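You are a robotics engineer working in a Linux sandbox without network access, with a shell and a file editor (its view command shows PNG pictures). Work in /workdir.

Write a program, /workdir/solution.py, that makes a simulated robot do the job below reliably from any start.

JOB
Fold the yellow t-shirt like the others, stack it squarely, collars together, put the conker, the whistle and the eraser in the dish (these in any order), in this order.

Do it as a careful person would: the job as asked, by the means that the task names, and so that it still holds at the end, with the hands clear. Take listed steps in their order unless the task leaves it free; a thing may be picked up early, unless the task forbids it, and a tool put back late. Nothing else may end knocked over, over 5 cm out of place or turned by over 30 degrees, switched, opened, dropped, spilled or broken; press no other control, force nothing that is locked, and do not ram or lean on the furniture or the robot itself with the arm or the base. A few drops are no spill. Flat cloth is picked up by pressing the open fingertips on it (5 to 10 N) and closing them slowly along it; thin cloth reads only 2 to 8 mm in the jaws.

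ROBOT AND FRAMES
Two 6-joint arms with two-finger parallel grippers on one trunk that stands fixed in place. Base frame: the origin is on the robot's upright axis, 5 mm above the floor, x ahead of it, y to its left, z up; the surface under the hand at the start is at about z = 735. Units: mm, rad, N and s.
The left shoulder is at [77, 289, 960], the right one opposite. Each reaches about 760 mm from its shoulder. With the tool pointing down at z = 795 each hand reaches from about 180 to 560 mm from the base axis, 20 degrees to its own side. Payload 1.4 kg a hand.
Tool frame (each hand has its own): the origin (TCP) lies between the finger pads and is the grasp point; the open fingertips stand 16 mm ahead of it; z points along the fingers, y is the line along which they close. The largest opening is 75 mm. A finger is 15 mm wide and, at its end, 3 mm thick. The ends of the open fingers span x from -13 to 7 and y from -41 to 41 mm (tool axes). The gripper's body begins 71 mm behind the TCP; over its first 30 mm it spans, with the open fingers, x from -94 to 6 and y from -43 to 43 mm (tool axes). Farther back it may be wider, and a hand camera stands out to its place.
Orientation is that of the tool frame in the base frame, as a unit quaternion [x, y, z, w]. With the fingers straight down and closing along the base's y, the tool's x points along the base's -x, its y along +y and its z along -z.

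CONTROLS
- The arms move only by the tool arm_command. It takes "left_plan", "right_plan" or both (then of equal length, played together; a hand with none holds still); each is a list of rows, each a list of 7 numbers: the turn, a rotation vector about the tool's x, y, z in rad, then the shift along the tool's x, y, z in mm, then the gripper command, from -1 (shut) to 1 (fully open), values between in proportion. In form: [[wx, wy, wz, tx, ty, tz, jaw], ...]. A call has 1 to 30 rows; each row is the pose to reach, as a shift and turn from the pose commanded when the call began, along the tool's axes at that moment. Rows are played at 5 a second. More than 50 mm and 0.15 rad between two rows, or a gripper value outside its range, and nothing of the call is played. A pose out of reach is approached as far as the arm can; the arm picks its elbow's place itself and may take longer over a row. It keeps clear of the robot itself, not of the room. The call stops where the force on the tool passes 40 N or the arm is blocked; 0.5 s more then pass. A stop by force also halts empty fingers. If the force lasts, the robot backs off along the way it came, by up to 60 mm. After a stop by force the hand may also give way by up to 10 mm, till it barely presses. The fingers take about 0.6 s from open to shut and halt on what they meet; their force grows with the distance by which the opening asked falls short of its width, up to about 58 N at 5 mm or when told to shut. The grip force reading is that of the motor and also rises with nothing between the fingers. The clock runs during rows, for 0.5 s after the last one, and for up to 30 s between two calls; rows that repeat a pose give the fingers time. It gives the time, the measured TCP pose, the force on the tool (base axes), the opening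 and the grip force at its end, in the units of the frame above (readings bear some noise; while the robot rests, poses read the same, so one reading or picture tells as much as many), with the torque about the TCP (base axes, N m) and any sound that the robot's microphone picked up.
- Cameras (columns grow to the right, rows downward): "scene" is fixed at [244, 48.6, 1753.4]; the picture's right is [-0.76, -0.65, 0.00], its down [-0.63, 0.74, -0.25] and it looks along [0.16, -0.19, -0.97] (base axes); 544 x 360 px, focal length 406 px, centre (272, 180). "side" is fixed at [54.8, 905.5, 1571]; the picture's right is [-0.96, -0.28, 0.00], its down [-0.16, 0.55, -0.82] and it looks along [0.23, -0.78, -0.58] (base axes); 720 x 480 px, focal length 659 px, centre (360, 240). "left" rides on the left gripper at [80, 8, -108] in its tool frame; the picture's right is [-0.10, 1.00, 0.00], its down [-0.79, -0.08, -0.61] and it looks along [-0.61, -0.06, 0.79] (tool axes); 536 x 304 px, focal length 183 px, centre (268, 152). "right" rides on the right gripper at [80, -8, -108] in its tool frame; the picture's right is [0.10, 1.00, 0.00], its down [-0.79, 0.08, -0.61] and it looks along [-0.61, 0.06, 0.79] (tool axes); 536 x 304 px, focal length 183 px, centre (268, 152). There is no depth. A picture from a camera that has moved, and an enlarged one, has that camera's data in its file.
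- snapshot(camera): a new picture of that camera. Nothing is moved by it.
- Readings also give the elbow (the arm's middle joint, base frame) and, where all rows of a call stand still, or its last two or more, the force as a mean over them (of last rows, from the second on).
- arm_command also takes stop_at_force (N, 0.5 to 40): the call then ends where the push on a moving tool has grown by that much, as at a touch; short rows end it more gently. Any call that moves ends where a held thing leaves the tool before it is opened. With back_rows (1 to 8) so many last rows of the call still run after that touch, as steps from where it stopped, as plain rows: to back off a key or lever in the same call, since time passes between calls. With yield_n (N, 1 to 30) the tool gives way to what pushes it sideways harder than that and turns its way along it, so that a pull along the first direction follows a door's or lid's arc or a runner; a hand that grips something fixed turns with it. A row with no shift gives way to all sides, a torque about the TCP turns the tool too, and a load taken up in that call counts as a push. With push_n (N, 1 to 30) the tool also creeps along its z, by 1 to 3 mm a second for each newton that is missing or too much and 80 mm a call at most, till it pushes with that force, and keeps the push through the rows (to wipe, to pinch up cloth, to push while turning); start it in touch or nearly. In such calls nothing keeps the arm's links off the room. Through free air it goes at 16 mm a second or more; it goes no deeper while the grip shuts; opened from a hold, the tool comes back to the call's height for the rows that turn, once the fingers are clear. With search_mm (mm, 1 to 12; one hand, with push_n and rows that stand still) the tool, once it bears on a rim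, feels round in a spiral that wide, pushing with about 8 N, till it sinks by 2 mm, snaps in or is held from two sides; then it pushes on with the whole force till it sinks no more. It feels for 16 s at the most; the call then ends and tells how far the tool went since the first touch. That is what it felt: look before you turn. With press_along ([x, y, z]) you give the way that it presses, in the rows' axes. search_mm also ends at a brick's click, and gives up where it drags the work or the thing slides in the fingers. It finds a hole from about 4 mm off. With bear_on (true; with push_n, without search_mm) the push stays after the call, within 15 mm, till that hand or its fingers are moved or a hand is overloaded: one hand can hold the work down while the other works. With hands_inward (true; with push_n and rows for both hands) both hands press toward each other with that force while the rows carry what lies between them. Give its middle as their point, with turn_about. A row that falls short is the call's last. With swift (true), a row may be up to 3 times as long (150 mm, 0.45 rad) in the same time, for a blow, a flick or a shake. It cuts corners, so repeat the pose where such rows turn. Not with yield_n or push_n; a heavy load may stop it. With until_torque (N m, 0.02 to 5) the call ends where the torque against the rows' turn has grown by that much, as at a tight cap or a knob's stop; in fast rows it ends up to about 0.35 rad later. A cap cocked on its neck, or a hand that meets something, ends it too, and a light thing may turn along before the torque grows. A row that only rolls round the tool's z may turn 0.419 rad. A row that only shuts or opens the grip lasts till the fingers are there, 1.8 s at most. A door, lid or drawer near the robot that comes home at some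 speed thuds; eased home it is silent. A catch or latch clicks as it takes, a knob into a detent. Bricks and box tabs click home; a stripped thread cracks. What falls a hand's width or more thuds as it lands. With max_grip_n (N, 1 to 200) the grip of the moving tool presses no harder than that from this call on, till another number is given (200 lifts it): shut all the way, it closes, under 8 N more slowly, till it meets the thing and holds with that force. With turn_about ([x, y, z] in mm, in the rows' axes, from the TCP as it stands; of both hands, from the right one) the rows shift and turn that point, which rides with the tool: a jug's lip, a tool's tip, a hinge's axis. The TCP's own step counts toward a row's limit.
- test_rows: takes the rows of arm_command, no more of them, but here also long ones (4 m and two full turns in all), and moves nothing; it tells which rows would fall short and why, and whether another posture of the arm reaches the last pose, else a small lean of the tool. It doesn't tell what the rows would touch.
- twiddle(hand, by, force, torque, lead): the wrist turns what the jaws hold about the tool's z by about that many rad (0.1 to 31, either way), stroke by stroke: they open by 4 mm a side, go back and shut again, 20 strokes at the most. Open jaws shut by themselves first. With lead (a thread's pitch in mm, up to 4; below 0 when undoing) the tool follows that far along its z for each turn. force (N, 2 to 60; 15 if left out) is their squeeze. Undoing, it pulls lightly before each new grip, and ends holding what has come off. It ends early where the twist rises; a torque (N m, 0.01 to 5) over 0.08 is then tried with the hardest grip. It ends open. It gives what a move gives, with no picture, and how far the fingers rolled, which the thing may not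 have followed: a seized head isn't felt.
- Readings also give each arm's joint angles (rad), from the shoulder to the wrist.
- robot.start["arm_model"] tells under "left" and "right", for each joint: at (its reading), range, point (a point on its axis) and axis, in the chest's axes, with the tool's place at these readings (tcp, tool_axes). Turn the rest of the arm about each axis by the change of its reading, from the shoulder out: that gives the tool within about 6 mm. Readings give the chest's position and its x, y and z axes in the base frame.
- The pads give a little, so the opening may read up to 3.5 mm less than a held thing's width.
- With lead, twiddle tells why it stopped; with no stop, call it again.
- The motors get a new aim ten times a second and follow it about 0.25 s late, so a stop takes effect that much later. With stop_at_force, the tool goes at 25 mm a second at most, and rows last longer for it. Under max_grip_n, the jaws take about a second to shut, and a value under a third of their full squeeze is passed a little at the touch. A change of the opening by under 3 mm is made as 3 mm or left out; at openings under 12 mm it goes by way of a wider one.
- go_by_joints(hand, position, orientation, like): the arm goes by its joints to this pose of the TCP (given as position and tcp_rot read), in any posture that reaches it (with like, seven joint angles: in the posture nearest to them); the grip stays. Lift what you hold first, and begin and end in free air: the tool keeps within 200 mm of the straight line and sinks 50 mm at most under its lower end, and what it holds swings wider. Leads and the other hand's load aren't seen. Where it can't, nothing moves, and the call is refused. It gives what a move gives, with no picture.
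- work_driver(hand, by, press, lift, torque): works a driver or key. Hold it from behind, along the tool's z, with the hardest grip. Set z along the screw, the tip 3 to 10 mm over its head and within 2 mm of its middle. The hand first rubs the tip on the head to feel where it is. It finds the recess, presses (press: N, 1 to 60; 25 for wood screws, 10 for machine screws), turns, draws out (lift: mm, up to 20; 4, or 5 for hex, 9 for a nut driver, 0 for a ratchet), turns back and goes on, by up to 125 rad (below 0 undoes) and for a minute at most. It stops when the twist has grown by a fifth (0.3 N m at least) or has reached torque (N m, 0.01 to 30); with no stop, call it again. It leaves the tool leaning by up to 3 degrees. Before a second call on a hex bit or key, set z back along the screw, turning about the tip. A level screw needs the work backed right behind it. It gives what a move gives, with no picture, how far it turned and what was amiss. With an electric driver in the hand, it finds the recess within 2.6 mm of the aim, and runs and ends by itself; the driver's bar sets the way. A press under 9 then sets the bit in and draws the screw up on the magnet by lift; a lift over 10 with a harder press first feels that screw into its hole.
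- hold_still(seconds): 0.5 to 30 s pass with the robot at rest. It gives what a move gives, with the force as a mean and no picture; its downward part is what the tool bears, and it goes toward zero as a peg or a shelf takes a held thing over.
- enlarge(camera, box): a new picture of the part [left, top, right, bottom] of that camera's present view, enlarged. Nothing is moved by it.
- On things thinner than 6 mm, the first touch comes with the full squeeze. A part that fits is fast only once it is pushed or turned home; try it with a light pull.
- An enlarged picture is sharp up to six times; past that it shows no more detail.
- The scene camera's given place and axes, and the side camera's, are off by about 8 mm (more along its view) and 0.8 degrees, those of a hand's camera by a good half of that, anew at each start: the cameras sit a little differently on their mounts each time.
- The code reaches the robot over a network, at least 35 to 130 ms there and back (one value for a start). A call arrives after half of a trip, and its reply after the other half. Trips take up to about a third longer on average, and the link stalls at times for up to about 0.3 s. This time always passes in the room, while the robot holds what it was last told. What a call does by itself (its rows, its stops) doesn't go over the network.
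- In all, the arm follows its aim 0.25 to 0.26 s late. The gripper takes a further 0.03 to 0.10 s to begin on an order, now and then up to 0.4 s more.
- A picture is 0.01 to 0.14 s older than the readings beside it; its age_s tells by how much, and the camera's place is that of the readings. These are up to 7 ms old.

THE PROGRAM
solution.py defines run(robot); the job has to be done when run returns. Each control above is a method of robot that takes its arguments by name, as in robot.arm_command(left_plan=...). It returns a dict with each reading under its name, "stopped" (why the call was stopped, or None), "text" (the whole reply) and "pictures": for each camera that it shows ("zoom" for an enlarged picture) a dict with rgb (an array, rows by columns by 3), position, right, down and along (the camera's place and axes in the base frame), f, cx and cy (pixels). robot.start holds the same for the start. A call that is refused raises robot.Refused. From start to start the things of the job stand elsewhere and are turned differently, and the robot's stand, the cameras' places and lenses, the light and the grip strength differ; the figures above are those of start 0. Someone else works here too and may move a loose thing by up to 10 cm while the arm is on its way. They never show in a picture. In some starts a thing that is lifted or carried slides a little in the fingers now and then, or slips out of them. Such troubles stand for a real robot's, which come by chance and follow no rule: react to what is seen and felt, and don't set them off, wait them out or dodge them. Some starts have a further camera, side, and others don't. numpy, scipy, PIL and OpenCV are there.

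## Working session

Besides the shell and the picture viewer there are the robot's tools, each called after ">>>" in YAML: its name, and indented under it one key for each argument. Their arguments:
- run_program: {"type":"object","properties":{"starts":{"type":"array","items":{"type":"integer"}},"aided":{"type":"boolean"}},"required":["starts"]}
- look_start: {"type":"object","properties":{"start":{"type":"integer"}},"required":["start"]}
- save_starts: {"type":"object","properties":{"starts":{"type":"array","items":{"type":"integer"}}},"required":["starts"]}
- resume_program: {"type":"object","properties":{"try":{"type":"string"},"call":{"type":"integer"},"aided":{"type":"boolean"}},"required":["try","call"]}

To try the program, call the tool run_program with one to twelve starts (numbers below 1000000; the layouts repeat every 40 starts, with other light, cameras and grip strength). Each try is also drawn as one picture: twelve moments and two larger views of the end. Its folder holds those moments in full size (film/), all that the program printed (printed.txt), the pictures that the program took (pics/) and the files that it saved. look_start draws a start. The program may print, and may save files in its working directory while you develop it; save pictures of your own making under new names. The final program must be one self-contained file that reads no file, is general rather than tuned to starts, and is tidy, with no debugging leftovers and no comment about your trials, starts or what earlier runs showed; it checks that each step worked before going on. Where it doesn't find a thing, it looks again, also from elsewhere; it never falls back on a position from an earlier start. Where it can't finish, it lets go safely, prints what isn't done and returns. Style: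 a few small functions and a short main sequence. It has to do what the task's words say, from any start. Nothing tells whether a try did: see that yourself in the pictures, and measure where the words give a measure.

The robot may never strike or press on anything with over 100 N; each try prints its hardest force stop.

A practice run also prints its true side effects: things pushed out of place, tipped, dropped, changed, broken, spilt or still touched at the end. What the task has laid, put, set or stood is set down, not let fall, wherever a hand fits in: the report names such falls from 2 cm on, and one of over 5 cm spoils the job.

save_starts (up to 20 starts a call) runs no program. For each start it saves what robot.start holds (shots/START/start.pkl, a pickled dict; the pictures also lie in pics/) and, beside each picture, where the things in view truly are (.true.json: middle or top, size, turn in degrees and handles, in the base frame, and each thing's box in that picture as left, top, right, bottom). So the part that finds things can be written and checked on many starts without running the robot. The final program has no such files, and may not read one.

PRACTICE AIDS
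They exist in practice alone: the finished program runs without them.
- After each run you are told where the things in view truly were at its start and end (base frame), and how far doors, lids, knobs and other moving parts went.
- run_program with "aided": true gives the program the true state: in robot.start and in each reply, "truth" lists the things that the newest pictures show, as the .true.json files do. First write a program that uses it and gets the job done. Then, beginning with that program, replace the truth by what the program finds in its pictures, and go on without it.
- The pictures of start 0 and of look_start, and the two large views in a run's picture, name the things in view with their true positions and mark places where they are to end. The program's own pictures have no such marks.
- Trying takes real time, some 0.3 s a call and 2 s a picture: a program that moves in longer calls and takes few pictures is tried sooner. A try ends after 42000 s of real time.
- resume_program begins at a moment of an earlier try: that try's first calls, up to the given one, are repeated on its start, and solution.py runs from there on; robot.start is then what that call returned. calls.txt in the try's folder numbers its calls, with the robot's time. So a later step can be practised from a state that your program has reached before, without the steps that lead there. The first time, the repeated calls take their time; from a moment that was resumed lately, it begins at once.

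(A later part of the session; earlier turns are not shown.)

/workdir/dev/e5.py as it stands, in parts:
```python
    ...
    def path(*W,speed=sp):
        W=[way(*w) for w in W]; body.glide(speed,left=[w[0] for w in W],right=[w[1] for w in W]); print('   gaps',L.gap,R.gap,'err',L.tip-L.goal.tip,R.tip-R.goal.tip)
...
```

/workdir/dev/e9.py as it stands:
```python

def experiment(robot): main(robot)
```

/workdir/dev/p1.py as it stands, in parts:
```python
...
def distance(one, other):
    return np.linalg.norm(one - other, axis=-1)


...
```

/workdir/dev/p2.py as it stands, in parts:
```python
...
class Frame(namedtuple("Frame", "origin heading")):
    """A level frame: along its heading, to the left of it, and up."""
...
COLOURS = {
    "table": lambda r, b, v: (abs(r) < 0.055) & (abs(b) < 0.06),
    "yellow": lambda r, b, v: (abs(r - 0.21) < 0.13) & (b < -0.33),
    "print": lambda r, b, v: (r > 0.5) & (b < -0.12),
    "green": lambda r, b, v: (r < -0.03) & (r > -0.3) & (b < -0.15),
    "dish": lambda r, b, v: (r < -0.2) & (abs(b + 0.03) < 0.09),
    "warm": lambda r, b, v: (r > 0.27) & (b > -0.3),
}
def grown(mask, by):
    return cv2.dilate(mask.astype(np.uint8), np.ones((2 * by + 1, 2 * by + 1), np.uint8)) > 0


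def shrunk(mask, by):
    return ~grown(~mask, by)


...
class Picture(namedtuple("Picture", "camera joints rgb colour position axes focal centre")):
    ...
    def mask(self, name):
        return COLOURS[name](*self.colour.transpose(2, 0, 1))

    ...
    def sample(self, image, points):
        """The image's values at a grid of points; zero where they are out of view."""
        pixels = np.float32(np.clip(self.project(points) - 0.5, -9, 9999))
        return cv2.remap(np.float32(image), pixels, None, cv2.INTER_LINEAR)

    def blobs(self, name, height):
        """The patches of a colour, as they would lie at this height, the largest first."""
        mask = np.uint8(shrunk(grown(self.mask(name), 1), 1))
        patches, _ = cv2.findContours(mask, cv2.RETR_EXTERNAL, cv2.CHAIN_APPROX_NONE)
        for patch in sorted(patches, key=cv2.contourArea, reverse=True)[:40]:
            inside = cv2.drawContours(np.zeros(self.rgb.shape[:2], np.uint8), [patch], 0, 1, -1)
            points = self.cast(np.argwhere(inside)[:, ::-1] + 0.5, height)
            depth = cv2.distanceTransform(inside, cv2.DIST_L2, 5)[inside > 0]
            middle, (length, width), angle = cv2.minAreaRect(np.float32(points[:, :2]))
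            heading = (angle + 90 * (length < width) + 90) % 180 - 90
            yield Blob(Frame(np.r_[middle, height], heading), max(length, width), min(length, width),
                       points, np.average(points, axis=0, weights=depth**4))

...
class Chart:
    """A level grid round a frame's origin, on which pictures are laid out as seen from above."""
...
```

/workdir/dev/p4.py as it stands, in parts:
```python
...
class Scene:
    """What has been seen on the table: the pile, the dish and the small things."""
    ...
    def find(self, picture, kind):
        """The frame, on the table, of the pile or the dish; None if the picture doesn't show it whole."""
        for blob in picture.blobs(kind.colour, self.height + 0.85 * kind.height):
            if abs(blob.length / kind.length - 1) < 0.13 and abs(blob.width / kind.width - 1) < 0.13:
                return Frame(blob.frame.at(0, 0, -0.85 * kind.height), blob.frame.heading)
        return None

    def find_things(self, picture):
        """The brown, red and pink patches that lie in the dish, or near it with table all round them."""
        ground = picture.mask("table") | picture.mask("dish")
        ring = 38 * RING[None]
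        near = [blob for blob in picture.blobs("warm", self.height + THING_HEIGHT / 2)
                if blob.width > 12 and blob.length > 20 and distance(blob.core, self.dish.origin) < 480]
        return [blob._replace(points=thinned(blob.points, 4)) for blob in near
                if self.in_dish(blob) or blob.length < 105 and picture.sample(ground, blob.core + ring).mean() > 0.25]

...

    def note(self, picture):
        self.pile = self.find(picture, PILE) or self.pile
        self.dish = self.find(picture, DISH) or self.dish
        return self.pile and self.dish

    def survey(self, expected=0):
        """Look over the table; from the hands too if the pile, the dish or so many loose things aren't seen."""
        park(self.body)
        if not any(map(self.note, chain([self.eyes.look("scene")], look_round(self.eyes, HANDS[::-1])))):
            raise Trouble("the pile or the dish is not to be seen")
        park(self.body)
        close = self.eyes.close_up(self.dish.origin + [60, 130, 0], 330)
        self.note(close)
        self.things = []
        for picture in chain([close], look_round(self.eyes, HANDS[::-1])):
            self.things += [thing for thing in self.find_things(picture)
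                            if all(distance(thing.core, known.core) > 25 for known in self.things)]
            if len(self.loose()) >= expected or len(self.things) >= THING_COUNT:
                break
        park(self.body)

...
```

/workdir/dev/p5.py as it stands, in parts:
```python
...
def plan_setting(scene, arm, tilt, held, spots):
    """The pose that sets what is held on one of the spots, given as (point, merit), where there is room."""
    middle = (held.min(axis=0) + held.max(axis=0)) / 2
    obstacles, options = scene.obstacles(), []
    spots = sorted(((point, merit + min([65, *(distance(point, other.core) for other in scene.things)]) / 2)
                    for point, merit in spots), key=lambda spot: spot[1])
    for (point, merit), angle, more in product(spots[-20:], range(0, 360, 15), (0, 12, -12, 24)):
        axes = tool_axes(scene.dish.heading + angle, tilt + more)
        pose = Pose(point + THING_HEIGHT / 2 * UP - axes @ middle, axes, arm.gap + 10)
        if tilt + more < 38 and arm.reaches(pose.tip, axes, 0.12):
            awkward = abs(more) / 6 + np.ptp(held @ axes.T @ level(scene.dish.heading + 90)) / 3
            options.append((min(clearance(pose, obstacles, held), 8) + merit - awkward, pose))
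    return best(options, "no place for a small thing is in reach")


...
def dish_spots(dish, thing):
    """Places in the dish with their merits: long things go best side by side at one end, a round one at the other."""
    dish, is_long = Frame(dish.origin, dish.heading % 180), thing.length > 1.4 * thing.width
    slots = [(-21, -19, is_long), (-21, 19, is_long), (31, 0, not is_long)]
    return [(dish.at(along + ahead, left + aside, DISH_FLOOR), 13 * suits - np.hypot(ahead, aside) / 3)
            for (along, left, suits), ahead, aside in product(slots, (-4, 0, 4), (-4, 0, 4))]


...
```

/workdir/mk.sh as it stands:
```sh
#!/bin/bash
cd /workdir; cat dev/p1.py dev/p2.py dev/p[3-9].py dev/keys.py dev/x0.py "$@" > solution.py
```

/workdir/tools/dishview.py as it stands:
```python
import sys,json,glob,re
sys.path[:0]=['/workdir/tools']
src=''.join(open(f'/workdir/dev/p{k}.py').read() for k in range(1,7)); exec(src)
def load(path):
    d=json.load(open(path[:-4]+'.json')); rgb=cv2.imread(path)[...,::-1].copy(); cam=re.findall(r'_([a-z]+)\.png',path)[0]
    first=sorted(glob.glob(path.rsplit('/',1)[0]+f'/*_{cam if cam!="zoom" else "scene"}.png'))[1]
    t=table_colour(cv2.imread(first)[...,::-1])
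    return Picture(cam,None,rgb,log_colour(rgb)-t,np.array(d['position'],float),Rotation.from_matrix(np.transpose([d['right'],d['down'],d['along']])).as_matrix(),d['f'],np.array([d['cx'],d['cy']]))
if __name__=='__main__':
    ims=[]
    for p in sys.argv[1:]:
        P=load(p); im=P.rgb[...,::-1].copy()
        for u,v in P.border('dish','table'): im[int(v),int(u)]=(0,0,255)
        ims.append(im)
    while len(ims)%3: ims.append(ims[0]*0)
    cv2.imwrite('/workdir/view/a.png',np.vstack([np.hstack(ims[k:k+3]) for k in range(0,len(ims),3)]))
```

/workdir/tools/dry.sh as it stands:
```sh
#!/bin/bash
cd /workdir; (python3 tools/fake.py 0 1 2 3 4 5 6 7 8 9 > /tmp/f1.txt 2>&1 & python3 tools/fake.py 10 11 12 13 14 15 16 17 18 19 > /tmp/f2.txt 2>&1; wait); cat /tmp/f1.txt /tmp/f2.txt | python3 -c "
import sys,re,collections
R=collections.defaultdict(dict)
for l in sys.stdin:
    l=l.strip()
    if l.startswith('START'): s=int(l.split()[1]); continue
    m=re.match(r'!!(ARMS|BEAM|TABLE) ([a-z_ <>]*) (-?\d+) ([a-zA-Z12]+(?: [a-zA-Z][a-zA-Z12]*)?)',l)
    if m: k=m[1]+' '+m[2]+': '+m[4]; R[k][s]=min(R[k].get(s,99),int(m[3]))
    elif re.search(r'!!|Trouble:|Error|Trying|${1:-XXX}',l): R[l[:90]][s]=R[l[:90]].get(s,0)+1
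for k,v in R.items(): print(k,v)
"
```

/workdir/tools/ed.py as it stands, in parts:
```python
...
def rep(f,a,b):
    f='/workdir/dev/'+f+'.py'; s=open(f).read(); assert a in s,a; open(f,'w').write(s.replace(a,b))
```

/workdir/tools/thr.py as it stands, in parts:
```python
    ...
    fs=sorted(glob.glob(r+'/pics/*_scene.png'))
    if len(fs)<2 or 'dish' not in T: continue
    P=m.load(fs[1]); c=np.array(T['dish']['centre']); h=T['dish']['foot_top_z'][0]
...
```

```bash
cd /workdir; python3 -c "
import pickle,glob
for r in sorted(glob.glob('runs/*'))[::9]:
    try: print(r,[t['name'] for t in pickle.load(open(r+'/first.pkl','rb'))],len(glob.glob(r+'/pics/*_scene.png')))
    except Exception as e: print(r,e)
"
```

```text
runs/002_start2 [Errno 2] No such file or directory: 'runs/002_start2/first.pkl'
runs/006_start289 [Errno 2] No such file or directory: 'runs/006_start289/first.pkl'
runs/007_start10 [Errno 2] No such file or directory: 'runs/007_start10/first.pkl'
runs/008_start209 [Errno 2] No such file or directory: 'runs/008_start209/first.pkl'
runs/008_start9 [Errno 2] No such file or directory: 'runs/008_start9/first.pkl'
runs/009_start4 [Errno 2] No such file or directory: 'runs/009_start4/first.pkl'
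runs/010_start5 [Errno 2] No such file or directory: 'runs/010_start5/first.pkl'
runs/011_start19 [Errno 2] No such file or directory: 'runs/011_start19/first.pkl'
runs/012_start1 [Errno 2] No such file or directory: 'runs/012_start1/first.pkl'
runs/012_start8 [Errno 2] No such file or directory: 'runs/012_start8/first.pkl'
runs/013_start5 [Errno 2] No such file or directory: 'runs/013_start5/first.pkl'
runs/014_start2 [Errno 2] No such file or directory: 'runs/014_start2/first.pkl'
runs/015_start1 ['yellow t-shirt', 'conker', 'finds dish', 'whistle', 'eraser'] 14
runs/015_start7 ['yellow t-shirt', 'conker', 'finds dish', 'whistle', 'eraser'] 14
runs/016_start3 ['yellow t-shirt', 'conker', 'finds dish', 'whistle', 'eraser'] 19
runs/017_start3 ['yellow t-shirt', 'conker', 'finds dish', 'whistle', 'eraser'] 11
runs/018_start12 ['yellow t-shirt', 'conker', 'finds dish', 'whistle', 'eraser'] 11
runs/018_start6 ['yellow t-shirt', 'conker', 'finds dish', 'whistle', 'eraser'] 18
runs/019_start46 ['yellow t-shirt', 'conker', 'finds dish', 'whistle', 'eraser'] 18
runs/020_start55 ['yellow t-shirt', 'conker', 'finds dish', 'whistle', 'eraser'] 24
runs/023_start124 ['yellow t-shirt', 'conker', 'finds dish', 'whistle', 'eraser'] 24
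runs/023_start58 ['yellow t-shirt', 'conker', 'finds dish', 'whistle', 'eraser'] 21
runs/024_start166 ['yellow t-shirt', 'conker', 'finds dish', 'whistle', 'eraser'] 31
runs/025_start166 ['yellow t-shirt', 'conker', 'finds dish', 'whistle', 'eraser'] 30
```

```bash
cd /workdir; sed -i "s/if len(fs)<2 or 'dish' not in T: continue/if len(fs)<2 or 'finds dish' not in T: continue\n    T['dish']=dict(centre=T['finds dish']['top'],yaw=T['finds dish']['yaw'],foot_top_z=[T['finds dish']['top'][2]-4])/" tools/thr.py; python3 tools/thr.py
```

```text
-0.07 62 [129.61 130.47 135.34 140.09 140.95] [110.9  112.43 114.8  118.64 122.92] 2.3 1.2 [[1.0, 140.0, 116.0], [12.0, 138.0, 115.0], [3.0, 138.0, 112.0], [4.0, 133.0, 119.0], [10.0, 138.0, 114.0], [9.0, 139.0, 116.0], [46.0, 135.0, 120.0], [49.0, 139.0, 116.0], [52.0, 141.0, 116.0], [45.0, 138.0, 116.0], [48.0, 140.0, 114.0], [53.0, 131.0, 118.0], [57.0, 132.0, 123.0], [82.0, 133.0, 116.0], [90.0, 134.0, 117.0], [92.0, 138.0, 116.0], [121.0, 139.0, 119.0], [127.0, 138.0, 118.0], [129.0, 139.0, 115.0], [130.0, 139.0, 117.0], [134.0, 138.0, 116.0], [163.0, 138.0, 117.0], [166.0, 141.0, 117.0], [173.0, 133.0, 120.0], [161.0, 139.0, 116.0], [164.0, 140.0, 114.0], [170.0, 134.0, 118.0], [86.0, 137.0, 116.0]]
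-0.09 62 [128.19 129.78 133.71 138.74 141.45] [108.21 110.84 113.55 117.42 121.73] 2.6 1.1 [[1.0, 139.0, 114.0], [12.0, 138.0, 112.0], [4.0, 132.0, 118.0], [9.0, 138.0, 114.0], [46.0, 134.0, 117.0], [49.0, 138.0, 114.0], [52.0, 141.0, 114.0], [48.0, 138.0, 112.0], [53.0, 130.0, 117.0], [57.0, 131.0, 122.0], [121.0, 137.0, 116.0], [127.0, 137.0, 116.0], [130.0, 138.0, 114.0], [166.0, 139.0, 116.0], [173.0, 133.0, 118.0], [161.0, 139.0, 115.0]]
-0.11 62 [126.03 128.32 132.4  137.13 139.82] [107.34 109.43 112.04 114.97 119.98] 2.9 1.1 [[12.0, 138.0, 110.0], [4.0, 130.0, 116.0], [52.0, 140.0, 112.0], [57.0, 130.0, 120.0], [173.0, 131.0, 117.0]]
-0.13 62 [123.96 126.82 130.9  136.13 136.4 ] [106.13 107.75 110.35 113.87 119.25] 2.3 0.0 [[57.0, 129.0, 119.0], [173.0, 130.0, 116.0]]
-0.16 62 [117.92 123.95 129.65 134.42 136.01] [101.87 105.02 108.12 111.85 118.2 ] 2.9 1.4 [[57.0, 128.0, 118.0]]
-0.2 62 [ 77.43 122.38 127.71 132.38 133.99] [ 57.35  98.28 104.56 108.72 115.56] 3.0 5.4 [[57.0, 127.0, 116.0], [174.0, 77.0, 57.0]]
```

```bash
cd /workdir; cat > tools/thr2.py <<'EOF'
import sys,glob,os,pickle; sys.argv=['x']; sys.path.insert(0,'/workdir/tools')
import dishview as m, numpy as np, cv2, json
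np.set_printoptions(precision=2,suppress=True,linewidth=220)
D={}
for r in sorted(glob.glob('runs/*')):
    if os.path.exists(r+'/first.pkl'): D[int(r.split('start')[1])]=r
TH=(0.17,0.19,0.21,0.23,0.27); res={t:[] for t in TH}; FP={t:[] for t in TH}; piles=[]; tiles=[]
m.COLOURS['dish']=lambda r,b,v:(r<-0.13)&(abs(b+0.03)<0.09)
for s,r in D.items():
    T={t['name']:t for t in pickle.load(open(r+'/first.pkl','rb'))}
    fs=sorted(glob.glob(r+'/pics/*_zoom.png')) or sorted(glob.glob(r+'/pics/*_scene.png'))[1:]
    W=m.load(sorted(glob.glob(r+'/pics/*_scene.png'))[1])
    P=m.load(fs[0]); h=T['conker']['foot_top_z'][0]
    b=next(W.blobs('green',h+.85*62)); piles.append((b.length,b.width))
    S=m.Scene.__new__(m.Scene); S.height=h; S.dish=m.Frame(np.r_[T['finds dish']['top'][:2],h],T['finds dish']['yaw'])
    for t in TH:
        m.COLOURS['warm']=lambda r,b,v:(r>t)&(b>-0.3)
        B=S.find_things(P); row=[s]; used=set()
        for n in('conker','whistle','eraser'):
            c=np.array(T[n]['centre']); k=[k for k,b in enumerate(B) if m.distance(b.core[:2],c[:2])<42]
            k.sort(key=lambda k:m.distance(B[k].core[:2],c[:2]))
            row+=[B[k[0]].length,B[k[0]].width] if k else [0,0]; used|=set(k[:1])
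            if n=='conker' and t==0.19 and k:
                ch=m.Chart(m.Frame(B[k[0]].core,0),30,30,0.5); C=P.sample(P.colour,ch.points); ring=P.sample(P.colour,(B[k[0]].core+12*m.RING)[None])[0]
                tiles.append((np.percentile(ring[:,0],25),s,np.vstack([np.clip(P.sample(P.rgb,ch.points)[...,::-1]*1.5,0,255),np.dstack([(C[...,0]>x)*255 for x in(.17,.21,.27)])])))
        FP[t]+=[(s,*b.core[:2].round().tolist(),round(b.length),round(b.width)) for k,b in enumerate(B) if k not in used]
        res[t].append(row)
print('pile',np.percentile(piles,[0,5,50,95,100],axis=0).T)
for t in TH:
    a=np.array(res[t]); print(t,len(a),*np.percentile(a[:,1:],[0,3,50,100],axis=0).T.round(),FP[t])
tiles.sort(key=lambda t:t[0]); print([(t[1],round(float(t[0]),2)) for t in tiles[:12]])
cv2.imwrite('view/a.png',np.uint8(np.hstack([t[2] for t in tiles[:12]])))
EOF
python3 tools/thr2.py
```

```text
pile [[214.91 217.24 220.22 223.88 225.38]
 [175.1  177.12 180.21 183.5  185.76]]
0.17 62 [ 0. 30. 32. 38.] [ 0. 29. 31. 36.] [ 0.  0. 53. 58.] [ 0.  0. 25. 48.] [ 0.  0. 49. 57.] [ 0.  0. 27. 48.] [(6, 425.0, -186.0, 50, 12), (2, 405.0, -276.0, 458, 196), (45, 300.0, 122.0, 71, 12), (56, 281.0, 74.0, 77, 13), (162, 434.0, -291.0, 448, 163), (168, 399.0, -221.0, 663, 336), (139, 404.0, -163.0, 350, 140)]
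0.19 62 [29. 30. 32. 39.] [24. 29. 30. 33.] [50. 50. 53. 57.] [22. 22. 25. 38.] [46. 47. 49. 68.] [22. 24. 26. 50.] [(12, 185.0, -346.0, 70, 22), (127, 280.0, -360.0, 88, 19), (129, 237.0, -327.0, 38, 18)]
0.21 62 [29. 29. 31. 34.] [24. 28. 30. 32.] [49. 50. 52. 57.] [22. 22. 25. 28.] [45. 46. 48. 51.] [22. 22. 25. 31.] []
0.23 62 [27. 29. 31. 33.] [23. 28. 30. 31.] [49. 49. 52. 56.] [22. 22. 24. 27.] [44. 45. 47. 51.] [22. 22. 25. 30.] []
0.27 62 [25. 28. 30. 31.] [19. 27. 29. 31.] [48. 49. 51. 56.] [21. 22. 24. 27.] [37. 43. 46. 49.] [14. 21. 24. 28.] []
[(44, 0.24), (19, 0.26), (163, 0.26), (174, 0.26), (127, 0.27), (134, 0.28), (176, 0.28), (130, 0.29), (45, 0.29), (53, 0.29), (57, 0.29), (9, 0.29)]
```

View /workdir/view/a.png

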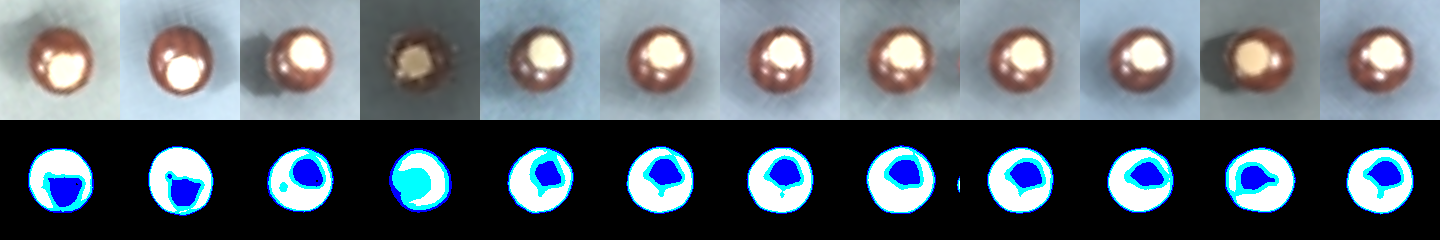

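```bash
cd /workdir; cat > tools/thr3.py <<'EOF'
import sys,glob,os,pickle; sys.argv=['x']; sys.path.insert(0,'/workdir/tools')
import dishview as m, numpy as np, cv2, json
m.COLOURS['dish']=lambda r,b,v:(r<-0.13)&(abs(b+0.03)<0.09)
rules={'.23':lambda r,b,v:(r>.23)&(b>-0.3),'v':lambda r,b,v:(r>.25+np.minimum(v,0)/20)&(b>-0.3)}
n=0; out={k:[] for k in rules}; tiles=[]
for r in sorted(glob.glob('runs/02[0345]*')):
    T={t['name']:t for t in pickle.load(open(r+'/first.pkl','rb'))}; h=T['conker']['foot_top_z'][0]
    S=m.Scene.__new__(m.Scene); S.height=h; S.dish=m.Frame(np.r_[T['finds dish']['top'][:2],h],T['finds dish']['yaw'])
    for f in sorted(glob.glob(r+'/pics/*_left.png'))[7:]+sorted(glob.glob(r+'/pics/*_right.png'))[1:]+sorted(glob.glob(r+'/pics/*_zoom.png')):
        P=m.load(f); n+=1
        m.COLOURS['warm']=lambda r,b,v:(r>.27)&(b>-0.3); A=S.find_things(P)
        for k,rule in rules.items():
            m.COLOURS['warm']=rule; B=S.find_things(P)
            new=[b for b in B if all(m.distance(a.core,b.core)>6 for a in A)]; lost=[a for a in A if all(m.distance(a.core,b.core)>6 for b in B)]
            if new or lost:
                out[k].append((f[5:],[(round(b.length),round(b.width)) for b in new],[(round(b.length),round(b.width)) for b in lost]))
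                if k=='v':
                    ch=m.Chart(m.Frame((new+lost)[0].core,0),60,60,1.0)
                    tiles.append(np.vstack([P.sample(P.rgb,ch.points)[...,::-1],np.dstack([P.sample(P.mask('warm'),ch.points)*255]*2+[P.sample((P.colour[...,0]>.27)&P.mask('warm'),ch.points)*255])]))
print(n)
for k,v in out.items(): print(k,len(v),*(v[:39] if k=='v' else []),sep='\n ')
tiles=tiles[:39]
while len(tiles)%13: tiles.append(tiles[0]*0)
cv2.imwrite('view/a.png',np.uint8(np.vstack([np.hstack(tiles[k:k+13]) for k in range(0,len(tiles),13)])))
EOF
time python3 tools/thr3.py
```

```text
2070
.23
 183
v
 178
 ('020_start45/pics/155_right.png', [(76, 54)], [(75, 52)])
 ('020_start45/pics/119_zoom.png', [(37, 31)], [(36, 31)])
 ('020_start48/pics/086_left.png', [(43, 14), (55, 27)], [])
 ('020_start48/pics/134_right.png', [(31, 28)], [(26, 15)])
 ('020_start48/pics/138_right.png', [(44, 44)], [(45, 39)])
 ('020_start48/pics/155_right.png', [(95, 43)], [(94, 40)])
 ('020_start48/pics/127_zoom.png', [(31, 30)], [(29, 27)])
 ('020_start51/pics/030_right.png', [(35, 13)], [])
 ('020_start51/pics/162_right.png', [(38, 32)], [(37, 30)])
 ('020_start51/pics/114_zoom.png', [], [(64, 27)])
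 ('020_start53/pics/133_right.png', [(36, 34)], [(33, 29)])
 ('020_start53/pics/169_right.png', [(68, 26)], [(62, 25)])
 ('020_start53/pics/046_zoom.png', [(30, 30)], [(30, 28)])
 ('020_start55/pics/026_right.png', [(23, 13)], [])
 ('020_start55/pics/201_right.png', [(109, 33)], [(108, 32)])
 ('020_start55/pics/104_zoom.png', [(33, 29)], [(32, 25)])
 ('020_start55/pics/135_zoom.png', [(34, 30)], [(31, 29)])
 ('020_start56/pics/085_left.png', [], [(95, 43)])
 ('020_start56/pics/127_right.png', [(32, 31)], [(29, 25)])
 ('020_start56/pics/165_right.png', [(36, 31)], [(34, 32)])
 ('020_start57/pics/085_left.png', [(95, 14)], [(86, 22)])
 ('020_start57/pics/127_right.png', [(29, 23)], [])
 ('020_start57/pics/129_right.png', [(43, 40)], [(40, 25)])
 ('020_start57/pics/092_zoom.png', [(34, 30)], [(31, 29)])
 ('020_start57/pics/095_zoom.png', [(32, 29)], [(29, 27)])
 ('020_start57/pics/137_zoom.png', [(29, 29)], [(29, 23)])
 ('020_start57/pics/155_zoom.png', [(30, 29)], [(29, 26)])
 ('020_start58/pics/031_right.png', [(35, 34)], [(35, 32)])
 ('020_start58/pics/130_right.png', [(75, 72)], [(73, 69)])
 ('020_start58/pics/116_zoom.png', [(51, 12)], [])
 ('020_start58/pics/168_zoom.png', [(28, 28)], [(28, 26)])
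 ('020_start58/pics/181_zoom.png', [(29, 28)], [(28, 27)])
 ('020_start58/pics/194_zoom.png', [(30, 28)], [(28, 27)])
 ('020_start58/pics/207_zoom.png', [(29, 28)], [(28, 27)])
 ('020_start58/pics/220_zoom.png', [(30, 28)], [(28, 27)])
 ('020_start58/pics/233_zoom.png', [(30, 28)], [(28, 27)])
 ('020_start58/pics/257_zoom.png', [(30, 28)], [(28, 27)])
 ('020_start58/pics/269_zoom.png', [(29, 28)], [(28, 27)])
 ('020_start59/pics/225_right.png', [(32, 30)], [(31, 30)])
real	2m46.238s
user	2m37.130s
sys	0m4.522s
```

View /workdir/view/a.png

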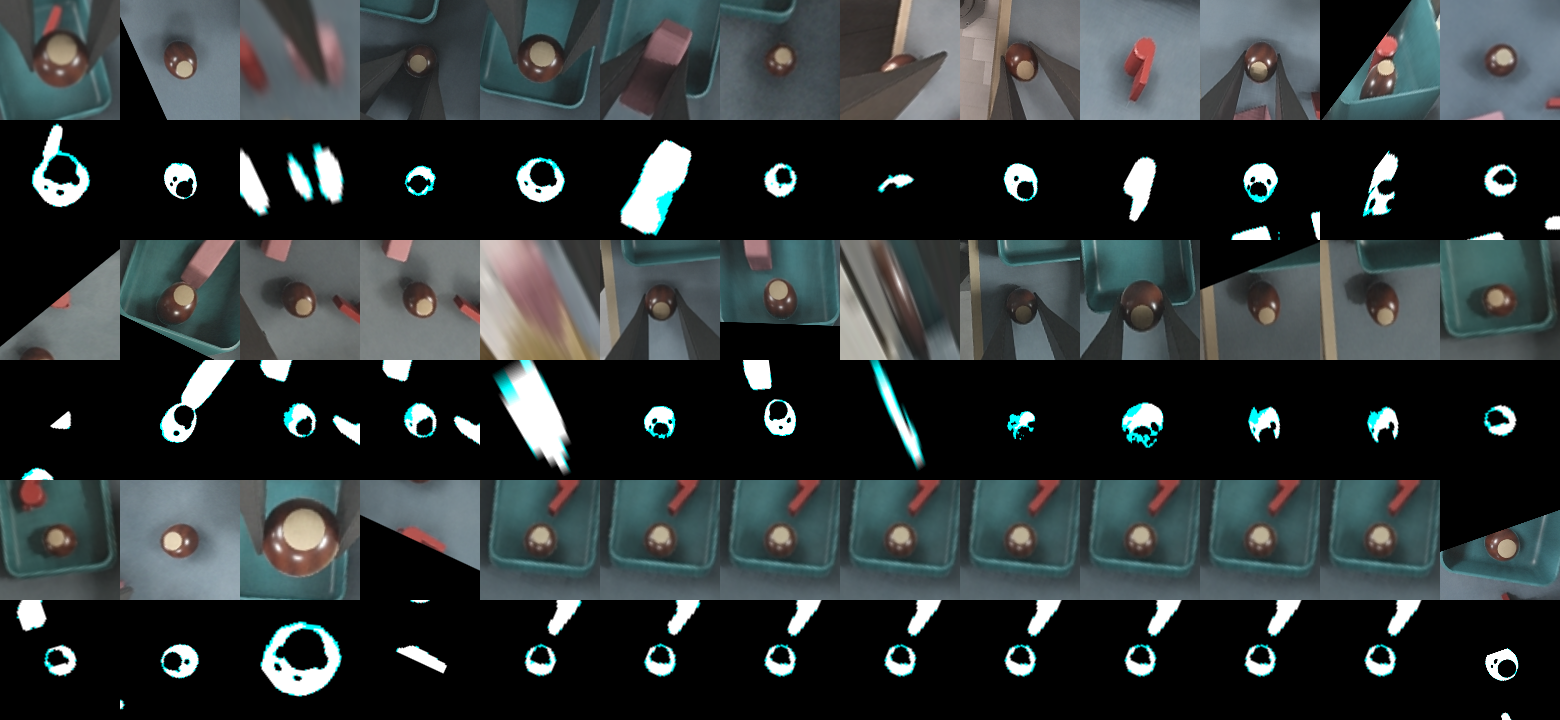

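```bash
cd /workdir; cat tools/ed.py; python3 - <<'EOF'
import sys; sys.path.insert(0,'tools')
from ed import *
rep('p2','(r < -0.2) & (abs(b + 0.03) < 0.09)','(r < -0.13) & (abs(b + 0.03) < 0.09)')
rep('p2','(r > 0.27) & (b > -0.3)','(r > 0.24 + np.clip(v, -0.8, 0) / 20) & (b > -0.3)')
rep('p2','''        mask = np.uint8(shrunk(grown(self.mask(name), 1), 1))
''','''        mask, table = np.uint8(shrunk(grown(self.mask(name), 1), 1)), self.mask("table")
''')
rep('p2','''            inside = cv2.drawContours(np.zeros(self.rgb.shape[:2], np.uint8), [patch], 0, 1, -1)
''','''            hull = cv2.fillConvexPoly(np.zeros_like(mask), cv2.convexHull(patch), 1)
            inside = cv2.drawContours(hull & ~table, [patch], 0, 1, -1)
''')
rep('p4','abs(blob.length / kind.length - 1) < 0.13 and abs(blob.width / kind.width - 1) < 0.13','abs(blob.length - kind.length) < 22 and abs(blob.width - kind.width) < 22')
rep('p4','blob.width > 12 and blob.length > 20 and','blob.width > 12 and 20 < blob.length < 150 and')
rep('p5','''    spots = sorted(((point, merit + min([65, *(distance(point, other.core) for other in scene.things)]) / 2)
                    for point, merit in spots), key=lambda spot: spot[1])
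''','''    spots = sorted(((point, merit + np.interp(scene.room_round(point), (0, 25, 65), (-70, 0, 20)))
                    for point, merit in spots), key=lambda spot: spot[1])
''')
rep('p4','''    def note(self, picture):''','''    def room_round(self, point):
        return min((distance(point, thing.core) for thing in self.things), default=np.inf)

    def note(self, picture):''')
rep('p4','''            self.things += [thing for thing in self.find_things(picture)
                            if all(distance(thing.core, known.core) > 25 for known in self.things)]
''','''            self.things += [thing for thing in self.find_things(picture) if self.room_round(thing.core) > 25]
''')
rep('p5','13 * suits','28 * suits')
EOF
sed -i "s/^m.COLOURS\['dish'\].*//; s/^        m.COLOURS\['warm'\].*/        pass/; s/TH=(0.17,0.19,0.21,0.23,0.27)/TH=(0.19,)/" tools/thr2.py; python3 tools/thr2.py; cat dev/e10.py; cat dev/keys.py | cut -c1-300
```

```text
def sub(f,a,b,new):
    f='/workdir/dev/'+f+'.py'; s=open(f).read(); i=s.index(a); j=s.index(b,i) if b else len(s); open(f,'w').write(s[:i]+new+s[j:])
def rep(f,a,b):
    f='/workdir/dev/'+f+'.py'; s=open(f).read(); assert a in s,a; open(f,'w').write(s.replace(a,b))
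pile [[216.74 218.71 221.73 224.66 226.89]
 [177.25 178.92 182.04 184.93 186.86]]
0.19 62 [29. 29. 31. 33.] [24. 28. 30. 31.] [49. 50. 52. 58.] [22. 22. 25. 28.] [43. 45. 48. 52.] [22. 22. 26. 31.] []
[(44, 0.24), (19, 0.25), (174, 0.25), (163, 0.26), (127, 0.26), (134, 0.28), (130, 0.28), (53, 0.29), (10, 0.29), (9, 0.29), (176, 0.29), (162, 0.29)]

def experiment(robot):
    if X.id in(166,126,179) or X.fake: return main(robot)
    scene=Scene(robot); shirt=calibrate(scene.body,scene.eyes); scene.height=shirt.origin[2]; scene.survey(3)
    d=make_room(scene,shirt); scene.pile_height+=44; fill_dish(scene,free=Frame(d.at(420,-40),d.heading))
KEYS={333.4: 47, 249.5: 44, 244.0: 0, 288.2: 1, 217.4: 2, 300.8: 3, 880.2: 4, 328.1: 5, 138.5: 6, 161.8: 7, 324.4: 8, 100.5: 9, 109.5: 10, 656.5: 11, 410.4: 12, 225.0: 13, 35.1: 14, 336.0: 15, 305.8: 16, 794.6: 17, 877.0: 18, 222.1: 19, 204.7: 41, 277.3: 42, 298.3: 46, 203.3: 49, 343.9: 52, 248.8: 5
def start_id(robot):
    p=robot.start['pictures'].get('scene') or robot.snapshot(camera='scene')['pictures']['scene']
    return KEYS.get(float(p['position'][0]))
```

```bash
cd /workdir; ./mk.sh dev/e9.py; tools/dry.sh "Not done"; awk 'length>120' dev/p[1-6].py; cat tools/st.sh
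```

```text
#!/bin/bash
cd /workdir; for d in $(ls -d runs/$1_start* | sort -V); do echo -n "== ${d##*start} "; grep -v -E "^CAL|^SHIRT|^PLAN|^SEEN|^THING|^GOT|^FINAL|^None|^PINCH.* (85|5.|6.|7.|80) [0-9]*$" $d/out.txt | sed -E 's/ +/ /g; s/\. / /g; s/\.\]/]/g; s/, /,/g; s/\.0//g; s/PINCH (.)[a-z]*/P\1/; s/ST //; s/\[\[/[/; s/\]\]/]/' | cut -c1-150 | tr '\n' '|'; grep -E "^SHIRT (end|pat)" $d/out.txt | grep -o "top [0-9]*" | tr '\n' ' ';  grep -E "^SHIRT half" $d/out.txt | python3 -c "
import sys,re
for l in sys.stdin: print(str(eval(re.findall(r'corners (\[\[.*\]\])',l)[0])[:3]).replace(' ',''),end='')"; echo; done
```

>>> run_program:
  starts: [174,164,136,172,213,217,218,214,212,125,201,133]
  aided: true

```text
start 174: the program ran to its end; ended at 275 s after 154 calls; force stops 0; side effects: none; picture: runs/027_start174/film.png
truly, at the start (base frame, mm): yellow t-shirt middle [479.0, 170.0, 733.0], its own corners (two of the hem, then the upper outer ends) [[278.0, 372.0, 733.0], [223.0, 44.0, 733.0], [551.0, -97.0, 734.0], [633.0, 401.0, 734.0]], the middle of its top edge [679.0, 137.0, 733.0], 100% lying open; conker middle [304.0, -75.0, 743.0], turned -6.0 degrees; finds dish top [268.0, -314.0, 735.0], turned -96.0 degrees; whistle middle [381.0, -30.0, 740.0], turned -143.0 degrees; eraser middle [390.0, -100.0, 739.0], turned -112.0 degrees; dish middle [268.0, -314.0, 745.0], turned -96.0 degrees; folded green t-shirt middle [471.0, -276.0, 783.0], turned -90.0 degrees; folded white t-shirt middle [478.0, -278.0, 762.0], turned -89.0 degrees; folded blue t-shirt middle [483.0, -274.0, 741.0], turned -91.0 degrees
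truly, at the end (base frame, mm): yellow t-shirt middle [470.0, -281.0, 806.0], its own corners (two of the hem, then the upper outer ends) [[568.0, -225.0, 795.0], [568.0, -283.0, 795.0], [507.0, -222.0, 794.0], [500.0, -318.0, 803.0]], the middle of its top edge [577.0, -277.0, 802.0], 26% lying open; conker middle [270.0, -283.0, 747.0], turned -98.0 degrees; finds dish top [269.0, -315.0, 735.0], turned -95.0 degrees; whistle middle [237.0, -330.0, 744.0], turned -81.0 degrees; eraser middle [276.0, -337.0, 743.0], turned 70.0 degrees; dish middle [269.0, -315.0, 745.0], turned -95.0 degrees

start 164: the program ran to its end; ended at 346 s after 177 calls; force stops 0; side effects: none; picture: runs/027_start164/film.png
truly, at the start (base frame, mm): yellow t-shirt middle [546.0, 333.0, 739.0], its own corners (two of the hem, then the upper outer ends) [[325.0, 514.0, 738.0], [304.0, 182.0, 739.0], [645.0, 74.0, 739.0], [677.0, 578.0, 739.0]], the middle of its top edge [748.0, 320.0, 738.0], 100% lying open; conker middle [417.0, 73.0, 748.0], turned -129.0 degrees; finds dish top [341.0, -154.0, 740.0], turned -88.0 degrees; whistle middle [371.0, -31.0, 745.0], turned -123.0 degrees; eraser middle [297.0, -43.0, 744.0], turned -108.0 degrees; dish middle [341.0, -154.0, 750.0], turned -88.0 degrees; folded green t-shirt middle [574.0, -101.0, 788.0], turned -92.0 degrees; folded white t-shirt middle [577.0, -109.0, 767.0], turned -91.0 degrees; folded blue t-shirt middle [583.0, -105.0, 746.0], turned -94.0 degrees
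truly, at the end (base frame, mm): yellow t-shirt middle [571.0, -108.0, 812.0], its own corners (two of the hem, then the upper outer ends) [[671.0, -67.0, 800.0], [689.0, -155.0, 800.0], [609.0, -67.0, 800.0], [577.0, -146.0, 808.0]], the middle of its top edge [667.0, -98.0, 810.0], 27% lying open; conker middle [329.0, -125.0, 752.0], turned -108.0 degrees; finds dish top [337.0, -155.0, 740.0], turned -88.0 degrees; whistle middle [352.0, -178.0, 749.0], turned 115.0 degrees; eraser middle [308.0, -178.0, 748.0], turned -103.0 degrees

start 136: the program ran to its end; ended at 304 s after 167 calls; force stops 0; side effects: none; picture: runs/027_start136/film.png
truly, at the start (base frame, mm): yellow t-shirt middle [536.0, 227.0, 733.0], its own corners (two of the hem, then the upper outer ends) [[341.0, 435.0, 733.0], [276.0, 108.0, 733.0], [599.0, -43.0, 734.0], [697.0, 452.0, 734.0]], the middle of its top edge [735.0, 187.0, 733.0], 100% lying open; conker middle [317.0, -184.0, 743.0], turned 138.0 degrees; finds dish top [324.0, -292.0, 735.0], turned -96.0 degrees; whistle middle [429.0, 4.0, 740.0], turned 15.0 degrees; eraser middle [329.0, -12.0, 739.0], turned -58.0 degrees; dish middle [324.0, -292.0, 745.0], turned -96.0 degrees; folded green t-shirt middle [557.0, -189.0, 783.0], turned -105.0 degrees; folded white t-shirt middle [558.0, -202.0, 762.0], turned -104.0 degrees; folded blue t-shirt middle [565.0, -199.0, 741.0], turned -106.0 degrees
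truly, at the end (base frame, mm): yellow t-shirt middle [541.0, -185.0, 808.0], its own corners (two of the hem, then the upper outer ends) [[636.0, -199.0, 795.0], [618.0, -184.0, 795.0], [574.0, -129.0, 794.0], [557.0, -223.0, 804.0]], the middle of its top edge [649.0, -211.0, 795.0], 26% lying open; conker middle [327.0, -261.0, 747.0], turned -53.0 degrees; finds dish top [324.0, -291.0, 735.0], turned -96.0 degrees; whistle middle [334.0, -325.0, 744.0], turned -76.0 degrees; eraser middle [302.0, -321.0, 743.0], turned 84.0 degrees

start 172: the program ran to its end; ended at 266 s after 149 calls; force stops 0; side effects: none; picture: runs/027_start172/film.png
truly, at the start (base frame, mm): yellow t-shirt middle [483.0, 201.0, 751.0], its own corners (two of the hem, then the upper outer ends) [[271.0, 393.0, 750.0], [234.0, 62.0, 751.0], [569.0, -62.0, 751.0], [625.0, 439.0, 751.0]], the middle of its top edge [684.0, 179.0, 750.0], 100% lying open; conker middle [401.0, -21.0, 760.0], turned 74.0 degrees; finds dish top [280.0, -260.0, 752.0], turned -102.0 degrees; whistle middle [245.0, -112.0, 757.0], turned -158.0 degrees; eraser middle [286.0, -17.0, 756.0], turned 10.0 degrees; folded green t-shirt middle [493.0, -196.0, 800.0], turned -83.0 degrees; dish middle [280.0, -260.0, 762.0], turned -102.0 degrees; folded white t-shirt middle [500.0, -197.0, 779.0], turned -82.0 degrees; folded blue t-shirt middle [505.0, -190.0, 758.0], turned -85.0 degrees
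truly, at the end (base frame, mm): yellow t-shirt middle [494.0, -197.0, 823.0], its own corners (two of the hem, then the upper outer ends) [[596.0, -152.0, 812.0], [604.0, -207.0, 812.0], [528.0, -133.0, 812.0], [514.0, -243.0, 820.0]], the middle of its top edge [596.0, -194.0, 820.0], 25% lying open; conker middle [286.0, -229.0, 764.0], turned -96.0 degrees; finds dish top [279.0, -261.0, 752.0], turned -103.0 degrees; whistle middle [290.0, -286.0, 761.0], turned -69.0 degrees; eraser middle [252.0, -278.0, 760.0], turned -88.0 degrees

start 213: the program ran to its end; ended at 307 s after 159 calls; force stops 0; side effects: none; picture: runs/027_start213/film.png
truly, at the start (base frame, mm): yellow t-shirt middle [599.0, 271.0, 751.0], its own corners (two of the hem, then the upper outer ends) [[384.0, 459.0, 750.0], [353.0, 127.0, 751.0], [689.0, 9.0, 751.0], [737.0, 511.0, 751.0]], the middle of its top edge [801.0, 252.0, 750.0], 100% lying open; conker middle [414.0, -83.0, 760.0], turned -176.0 degrees; finds dish top [409.0, -271.0, 752.0], turned -95.0 degrees; whistle middle [482.0, -46.0, 757.0], turned 1.0 degrees; eraser middle [394.0, -16.0, 756.0], turned -15.0 degrees; dish middle [409.0, -271.0, 762.0], turned -95.0 degrees
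truly, at the end (base frame, mm): yellow t-shirt middle [611.0, -209.0, 823.0], its own corners (two of the hem, then the upper outer ends) [[718.0, -168.0, 815.0], [720.0, -234.0, 812.0], [629.0, -149.0, 812.0], [635.0, -247.0, 820.0]], the middle of its top edge [715.0, -213.0, 819.0], 25% lying open; conker middle [407.0, -241.0, 764.0], turned -135.0 degrees; finds dish top [408.0, -271.0, 752.0], turned -95.0 degrees; whistle middle [422.0, -284.0, 761.0], turned 91.0 degrees; eraser middle [379.0, -295.0, 760.0], turned -110.0 degrees

start 217: the program ran to its end; ended at 295 s after 154 calls; force stops 0; side effects: none; picture: runs/027_start217/film.png
truly, at the start (base frame, mm): yellow t-shirt middle [526.0, 224.0, 734.0], its own corners (two of the hem, then the upper outer ends) [[321.0, 422.0, 734.0], [272.0, 93.0, 734.0], [603.0, -43.0, 735.0], [676.0, 457.0, 735.0]], the middle of its top edge [727.0, 194.0, 734.0], 100% lying open; conker middle [272.0, -166.0, 744.0], turned 15.0 degrees; finds dish top [291.0, -278.0, 736.0], turned -97.0 degrees; whistle middle [270.0, 17.0, 741.0], turned -132.0 degrees; eraser middle [419.0, 24.0, 740.0], turned -77.0 degrees; dish middle [291.0, -278.0, 746.0], turned -97.0 degrees; folded green t-shirt middle [511.0, -208.0, 784.0], turned -89.0 degrees; folded white t-shirt middle [517.0, -210.0, 763.0], turned -88.0 degrees; folded blue t-shirt middle [522.0, -206.0, 742.0], turned -91.0 degrees
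truly, at the end (base frame, mm): yellow t-shirt middle [506.0, -211.0, 806.0], its own corners (two of the hem, then the upper outer ends) [[612.0, -159.0, 801.0], [623.0, -251.0, 795.0], [546.0, -165.0, 795.0], [524.0, -255.0, 804.0]], the middle of its top edge [607.0, -206.0, 807.0], 27% lying open; conker middle [295.0, -245.0, 748.0], turned 52.0 degrees; finds dish top [291.0, -278.0, 736.0], turned -97.0 degrees; whistle middle [274.0, -302.0, 745.0], turned 129.0 degrees; eraser middle [306.0, -309.0, 744.0], turned 98.0 degrees

start 218: the program ran to its end; ended at 286 s after 150 calls; force stops 0; side effects: none; picture: runs/027_start218/film.png
truly, at the start (base frame, mm): yellow t-shirt middle [419.0, 311.0, 752.0], its own corners (two of the hem, then the upper outer ends) [[181.0, 467.0, 751.0], [195.0, 135.0, 752.0], [545.0, 64.0, 753.0], [523.0, 568.0, 753.0]], the middle of its top edge [622.0, 320.0, 751.0], 100% lying open; conker middle [285.0, -82.0, 762.0], turned 136.0 degrees; finds dish top [278.0, -229.0, 754.0], turned -84.0 degrees; whistle middle [286.0, -4.0, 759.0], turned -149.0 degrees; eraser middle [205.0, -26.0, 758.0], turned -75.0 degrees; folded green t-shirt middle [473.0, -147.0, 802.0], turned -83.0 degrees; dish middle [278.0, -229.0, 764.0], turned -84.0 degrees; folded white t-shirt middle [480.0, -152.0, 780.0], turned -82.0 degrees; folded blue t-shirt middle [483.0, -148.0, 760.0], turned -85.0 degrees; folding card middle [748.0, -14.0, 882.0], turned -88.0 degrees
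truly, at the end (base frame, mm): yellow t-shirt middle [462.0, -145.0, 825.0], its own corners (two of the hem, then the upper outer ends) [[549.0, -102.0, 814.0], [548.0, -129.0, 813.0], [496.0, -77.0, 813.0], [496.0, -186.0, 821.0]], the middle of its top edge [570.0, -132.0, 814.0], 25% lying open; conker middle [270.0, -197.0, 766.0], turned -50.0 degrees; finds dish top [279.0, -231.0, 754.0], turned -84.0 degrees; whistle middle [255.0, -252.0, 763.0], turned 111.0 degrees; eraser middle [293.0, -250.0, 762.0], turned 113.0 degrees

start 214: the program ran to its end; ended at 264 s after 150 calls; force stops 0; side effects: none; picture: runs/027_start214/film.png
truly, at the start (base frame, mm): yellow t-shirt middle [479.0, 170.0, 744.0], its own corners (two of the hem, then the upper outer ends) [[278.0, 372.0, 744.0], [223.0, 44.0, 744.0], [551.0, -97.0, 745.0], [633.0, 401.0, 745.0]], the middle of its top edge [679.0, 137.0, 744.0], 100% lying open; conker middle [304.0, -75.0, 754.0], turned -6.0 degrees; finds dish top [268.0, -314.0, 746.0], turned -96.0 degrees; whistle middle [381.0, -30.0, 751.0], turned -143.0 degrees; eraser middle [390.0, -100.0, 750.0], turned -112.0 degrees; folded green t-shirt middle [471.0, -276.0, 794.0], turned -90.0 degrees; folded white t-shirt middle [478.0, -278.0, 773.0], turned -89.0 degrees; folded blue t-shirt middle [483.0, -274.0, 752.0], turned -91.0 degrees; dish middle [268.0, -314.0, 756.0], turned -96.0 degrees; folding card middle [742.0, -218.0, 875.0], turned -97.0 degrees
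truly, at the end (base frame, mm): yellow t-shirt middle [468.0, -279.0, 818.0], its own corners (two of the hem, then the upper outer ends) [[566.0, -242.0, 808.0], [569.0, -282.0, 806.0], [511.0, -219.0, 805.0], [496.0, -327.0, 814.0]], the middle of its top edge [574.0, -285.0, 818.0], 25% lying open; conker middle [268.0, -287.0, 758.0], turned -16.0 degrees; finds dish top [268.0, -314.0, 746.0], turned -96.0 degrees; whistle middle [236.0, -324.0, 755.0], turned -79.0 degrees; eraser middle [277.0, -333.0, 754.0], turned 69.0 degrees; dish middle [268.0, -314.0, 756.0], turned -96.0 degrees

start 212: the program ran to its end; ended at 308 s after 164 calls; force stops 0; side effects: none; picture: runs/027_start212/film.png
truly, at the start (base frame, mm): yellow t-shirt middle [483.0, 201.0, 751.0], its own corners (two of the hem, then the upper outer ends) [[271.0, 393.0, 750.0], [234.0, 62.0, 751.0], [569.0, -62.0, 751.0], [625.0, 439.0, 751.0]], the middle of its top edge [684.0, 179.0, 750.0], 100% lying open; conker middle [401.0, -21.0, 760.0], turned 74.0 degrees; finds dish top [280.0, -260.0, 752.0], turned -102.0 degrees; whistle middle [245.0, -112.0, 757.0], turned -158.0 degrees; eraser middle [286.0, -17.0, 756.0], turned 10.0 degrees; dish middle [280.0, -260.0, 762.0], turned -102.0 degrees; folded green t-shirt middle [493.0, -196.0, 800.0], turned -83.0 degrees; folded white t-shirt middle [500.0, -197.0, 779.0], turned -82.0 degrees; folded blue t-shirt middle [505.0, -190.0, 758.0], turned -85.0 degrees
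truly, at the end (base frame, mm): yellow t-shirt middle [495.0, -196.0, 824.0], its own corners (two of the hem, then the upper outer ends) [[593.0, -142.0, 814.0], [615.0, -224.0, 812.0], [519.0, -134.0, 812.0], [516.0, -234.0, 829.0]], the middle of its top edge [593.0, -200.0, 828.0], 25% lying open; conker middle [286.0, -227.0, 764.0], turned -113.0 degrees; finds dish top [282.0, -261.0, 752.0], turned -102.0 degrees; whistle middle [291.0, -285.0, 761.0], turned -71.0 degrees; eraser middle [256.0, -279.0, 760.0], turned -102.0 degrees

start 125: the program ran to its end; ended at 304 s after 162 calls; force stops 0; side effects: none; picture: runs/027_start125/film.png
truly, at the start (base frame, mm): yellow t-shirt middle [576.0, 228.0, 735.0], its own corners (two of the hem, then the upper outer ends) [[353.0, 407.0, 735.0], [336.0, 74.0, 735.0], [677.0, -30.0, 736.0], [703.0, 474.0, 736.0]], the middle of its top edge [778.0, 218.0, 734.0], 100% lying open; conker middle [433.0, -119.0, 745.0], turned -101.0 degrees; finds dish top [390.0, -280.0, 737.0], turned -103.0 degrees; whistle middle [353.0, -150.0, 742.0], turned 149.0 degrees; eraser middle [390.0, -10.0, 741.0], turned 122.0 degrees; dish middle [390.0, -280.0, 747.0], turned -103.0 degrees
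truly, at the end (base frame, mm): yellow t-shirt middle [607.0, -226.0, 807.0], its own corners (two of the hem, then the upper outer ends) [[707.0, -170.0, 797.0], [730.0, -269.0, 794.0], [640.0, -184.0, 796.0], [617.0, -267.0, 805.0]], the middle of its top edge [704.0, -218.0, 818.0], 27% lying open; conker middle [394.0, -248.0, 749.0], turned -22.0 degrees; finds dish top [389.0, -280.0, 737.0], turned -103.0 degrees; whistle middle [400.0, -311.0, 746.0], turned 107.0 degrees; eraser middle [358.0, -294.0, 745.0], turned 108.0 degrees

start 201: the program ran to its end; ended at 311 s after 164 calls; force stops 0; side effects: none; picture: runs/027_start201/film.png
truly, at the start (base frame, mm): yellow t-shirt middle [618.0, 228.0, 746.0], its own corners (two of the hem, then the upper outer ends) [[405.0, 417.0, 746.0], [371.0, 86.0, 746.0], [707.0, -35.0, 747.0], [758.0, 468.0, 747.0]], the middle of its top edge [820.0, 207.0, 746.0], 100% lying open; conker middle [363.0, -63.0, 756.0], turned 159.0 degrees; finds dish top [397.0, -254.0, 748.0], turned -97.0 degrees; whistle middle [442.0, -121.0, 753.0], turned -68.0 degrees; eraser middle [435.0, -34.0, 752.0], turned -79.0 degrees; dish middle [397.0, -254.0, 758.0], turned -97.0 degrees; folded green t-shirt middle [633.0, -180.0, 796.0], turned -91.0 degrees; folded white t-shirt middle [639.0, -186.0, 775.0], turned -90.0 degrees; folded blue t-shirt middle [642.0, -182.0, 754.0], turned -93.0 degrees
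truly, at the end (base frame, mm): yellow t-shirt middle [620.0, -181.0, 819.0], its own corners (two of the hem, then the upper outer ends) [[729.0, -156.0, 814.0], [741.0, -222.0, 808.0], [650.0, -127.0, 807.0], [640.0, -226.0, 816.0]], the middle of its top edge [720.0, -189.0, 821.0], 27% lying open; conker middle [405.0, -218.0, 760.0], turned -19.0 degrees; finds dish top [397.0, -254.0, 748.0], turned -97.0 degrees; whistle middle [380.0, -275.0, 757.0], turned 88.0 degrees; eraser middle [415.0, -280.0, 756.0], turned -68.0 degrees

start 133: the program ran to its end; ended at 299 s after 163 calls; force stops 0; side effects: none; picture: runs/027_start133/film.png
truly, at the start (base frame, mm): yellow t-shirt middle [549.0, 273.0, 742.0], its own corners (two of the hem, then the upper outer ends) [[334.0, 461.0, 742.0], [303.0, 130.0, 742.0], [639.0, 11.0, 743.0], [687.0, 513.0, 743.0]], the middle of its top edge [751.0, 254.0, 742.0], 100% lying open; conker middle [364.0, -81.0, 752.0], turned -176.0 degrees; finds dish top [359.0, -269.0, 744.0], turned -95.0 degrees; whistle middle [432.0, -43.0, 749.0], turned 1.0 degrees; eraser middle [344.0, -14.0, 748.0], turned -15.0 degrees; dish middle [359.0, -269.0, 754.0], turned -95.0 degrees; folded green t-shirt middle [567.0, -204.0, 792.0], turned -92.0 degrees
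truly, at the end (base frame, mm): yellow t-shirt middle [559.0, -204.0, 814.0], its own corners (two of the hem, then the upper outer ends) [[662.0, -187.0, 804.0], [654.0, -202.0, 804.0], [586.0, -143.0, 803.0], [590.0, -250.0, 812.0]], the middle of its top edge [667.0, -207.0, 815.0], 26% lying open; conker middle [359.0, -239.0, 756.0], turned 176.0 degrees; finds dish top [360.0, -267.0, 744.0], turned -96.0 degrees; whistle middle [372.0, -290.0, 753.0], turned -74.0 degrees; eraser middle [333.0, -285.0, 752.0], turned -95.0 degrees
```

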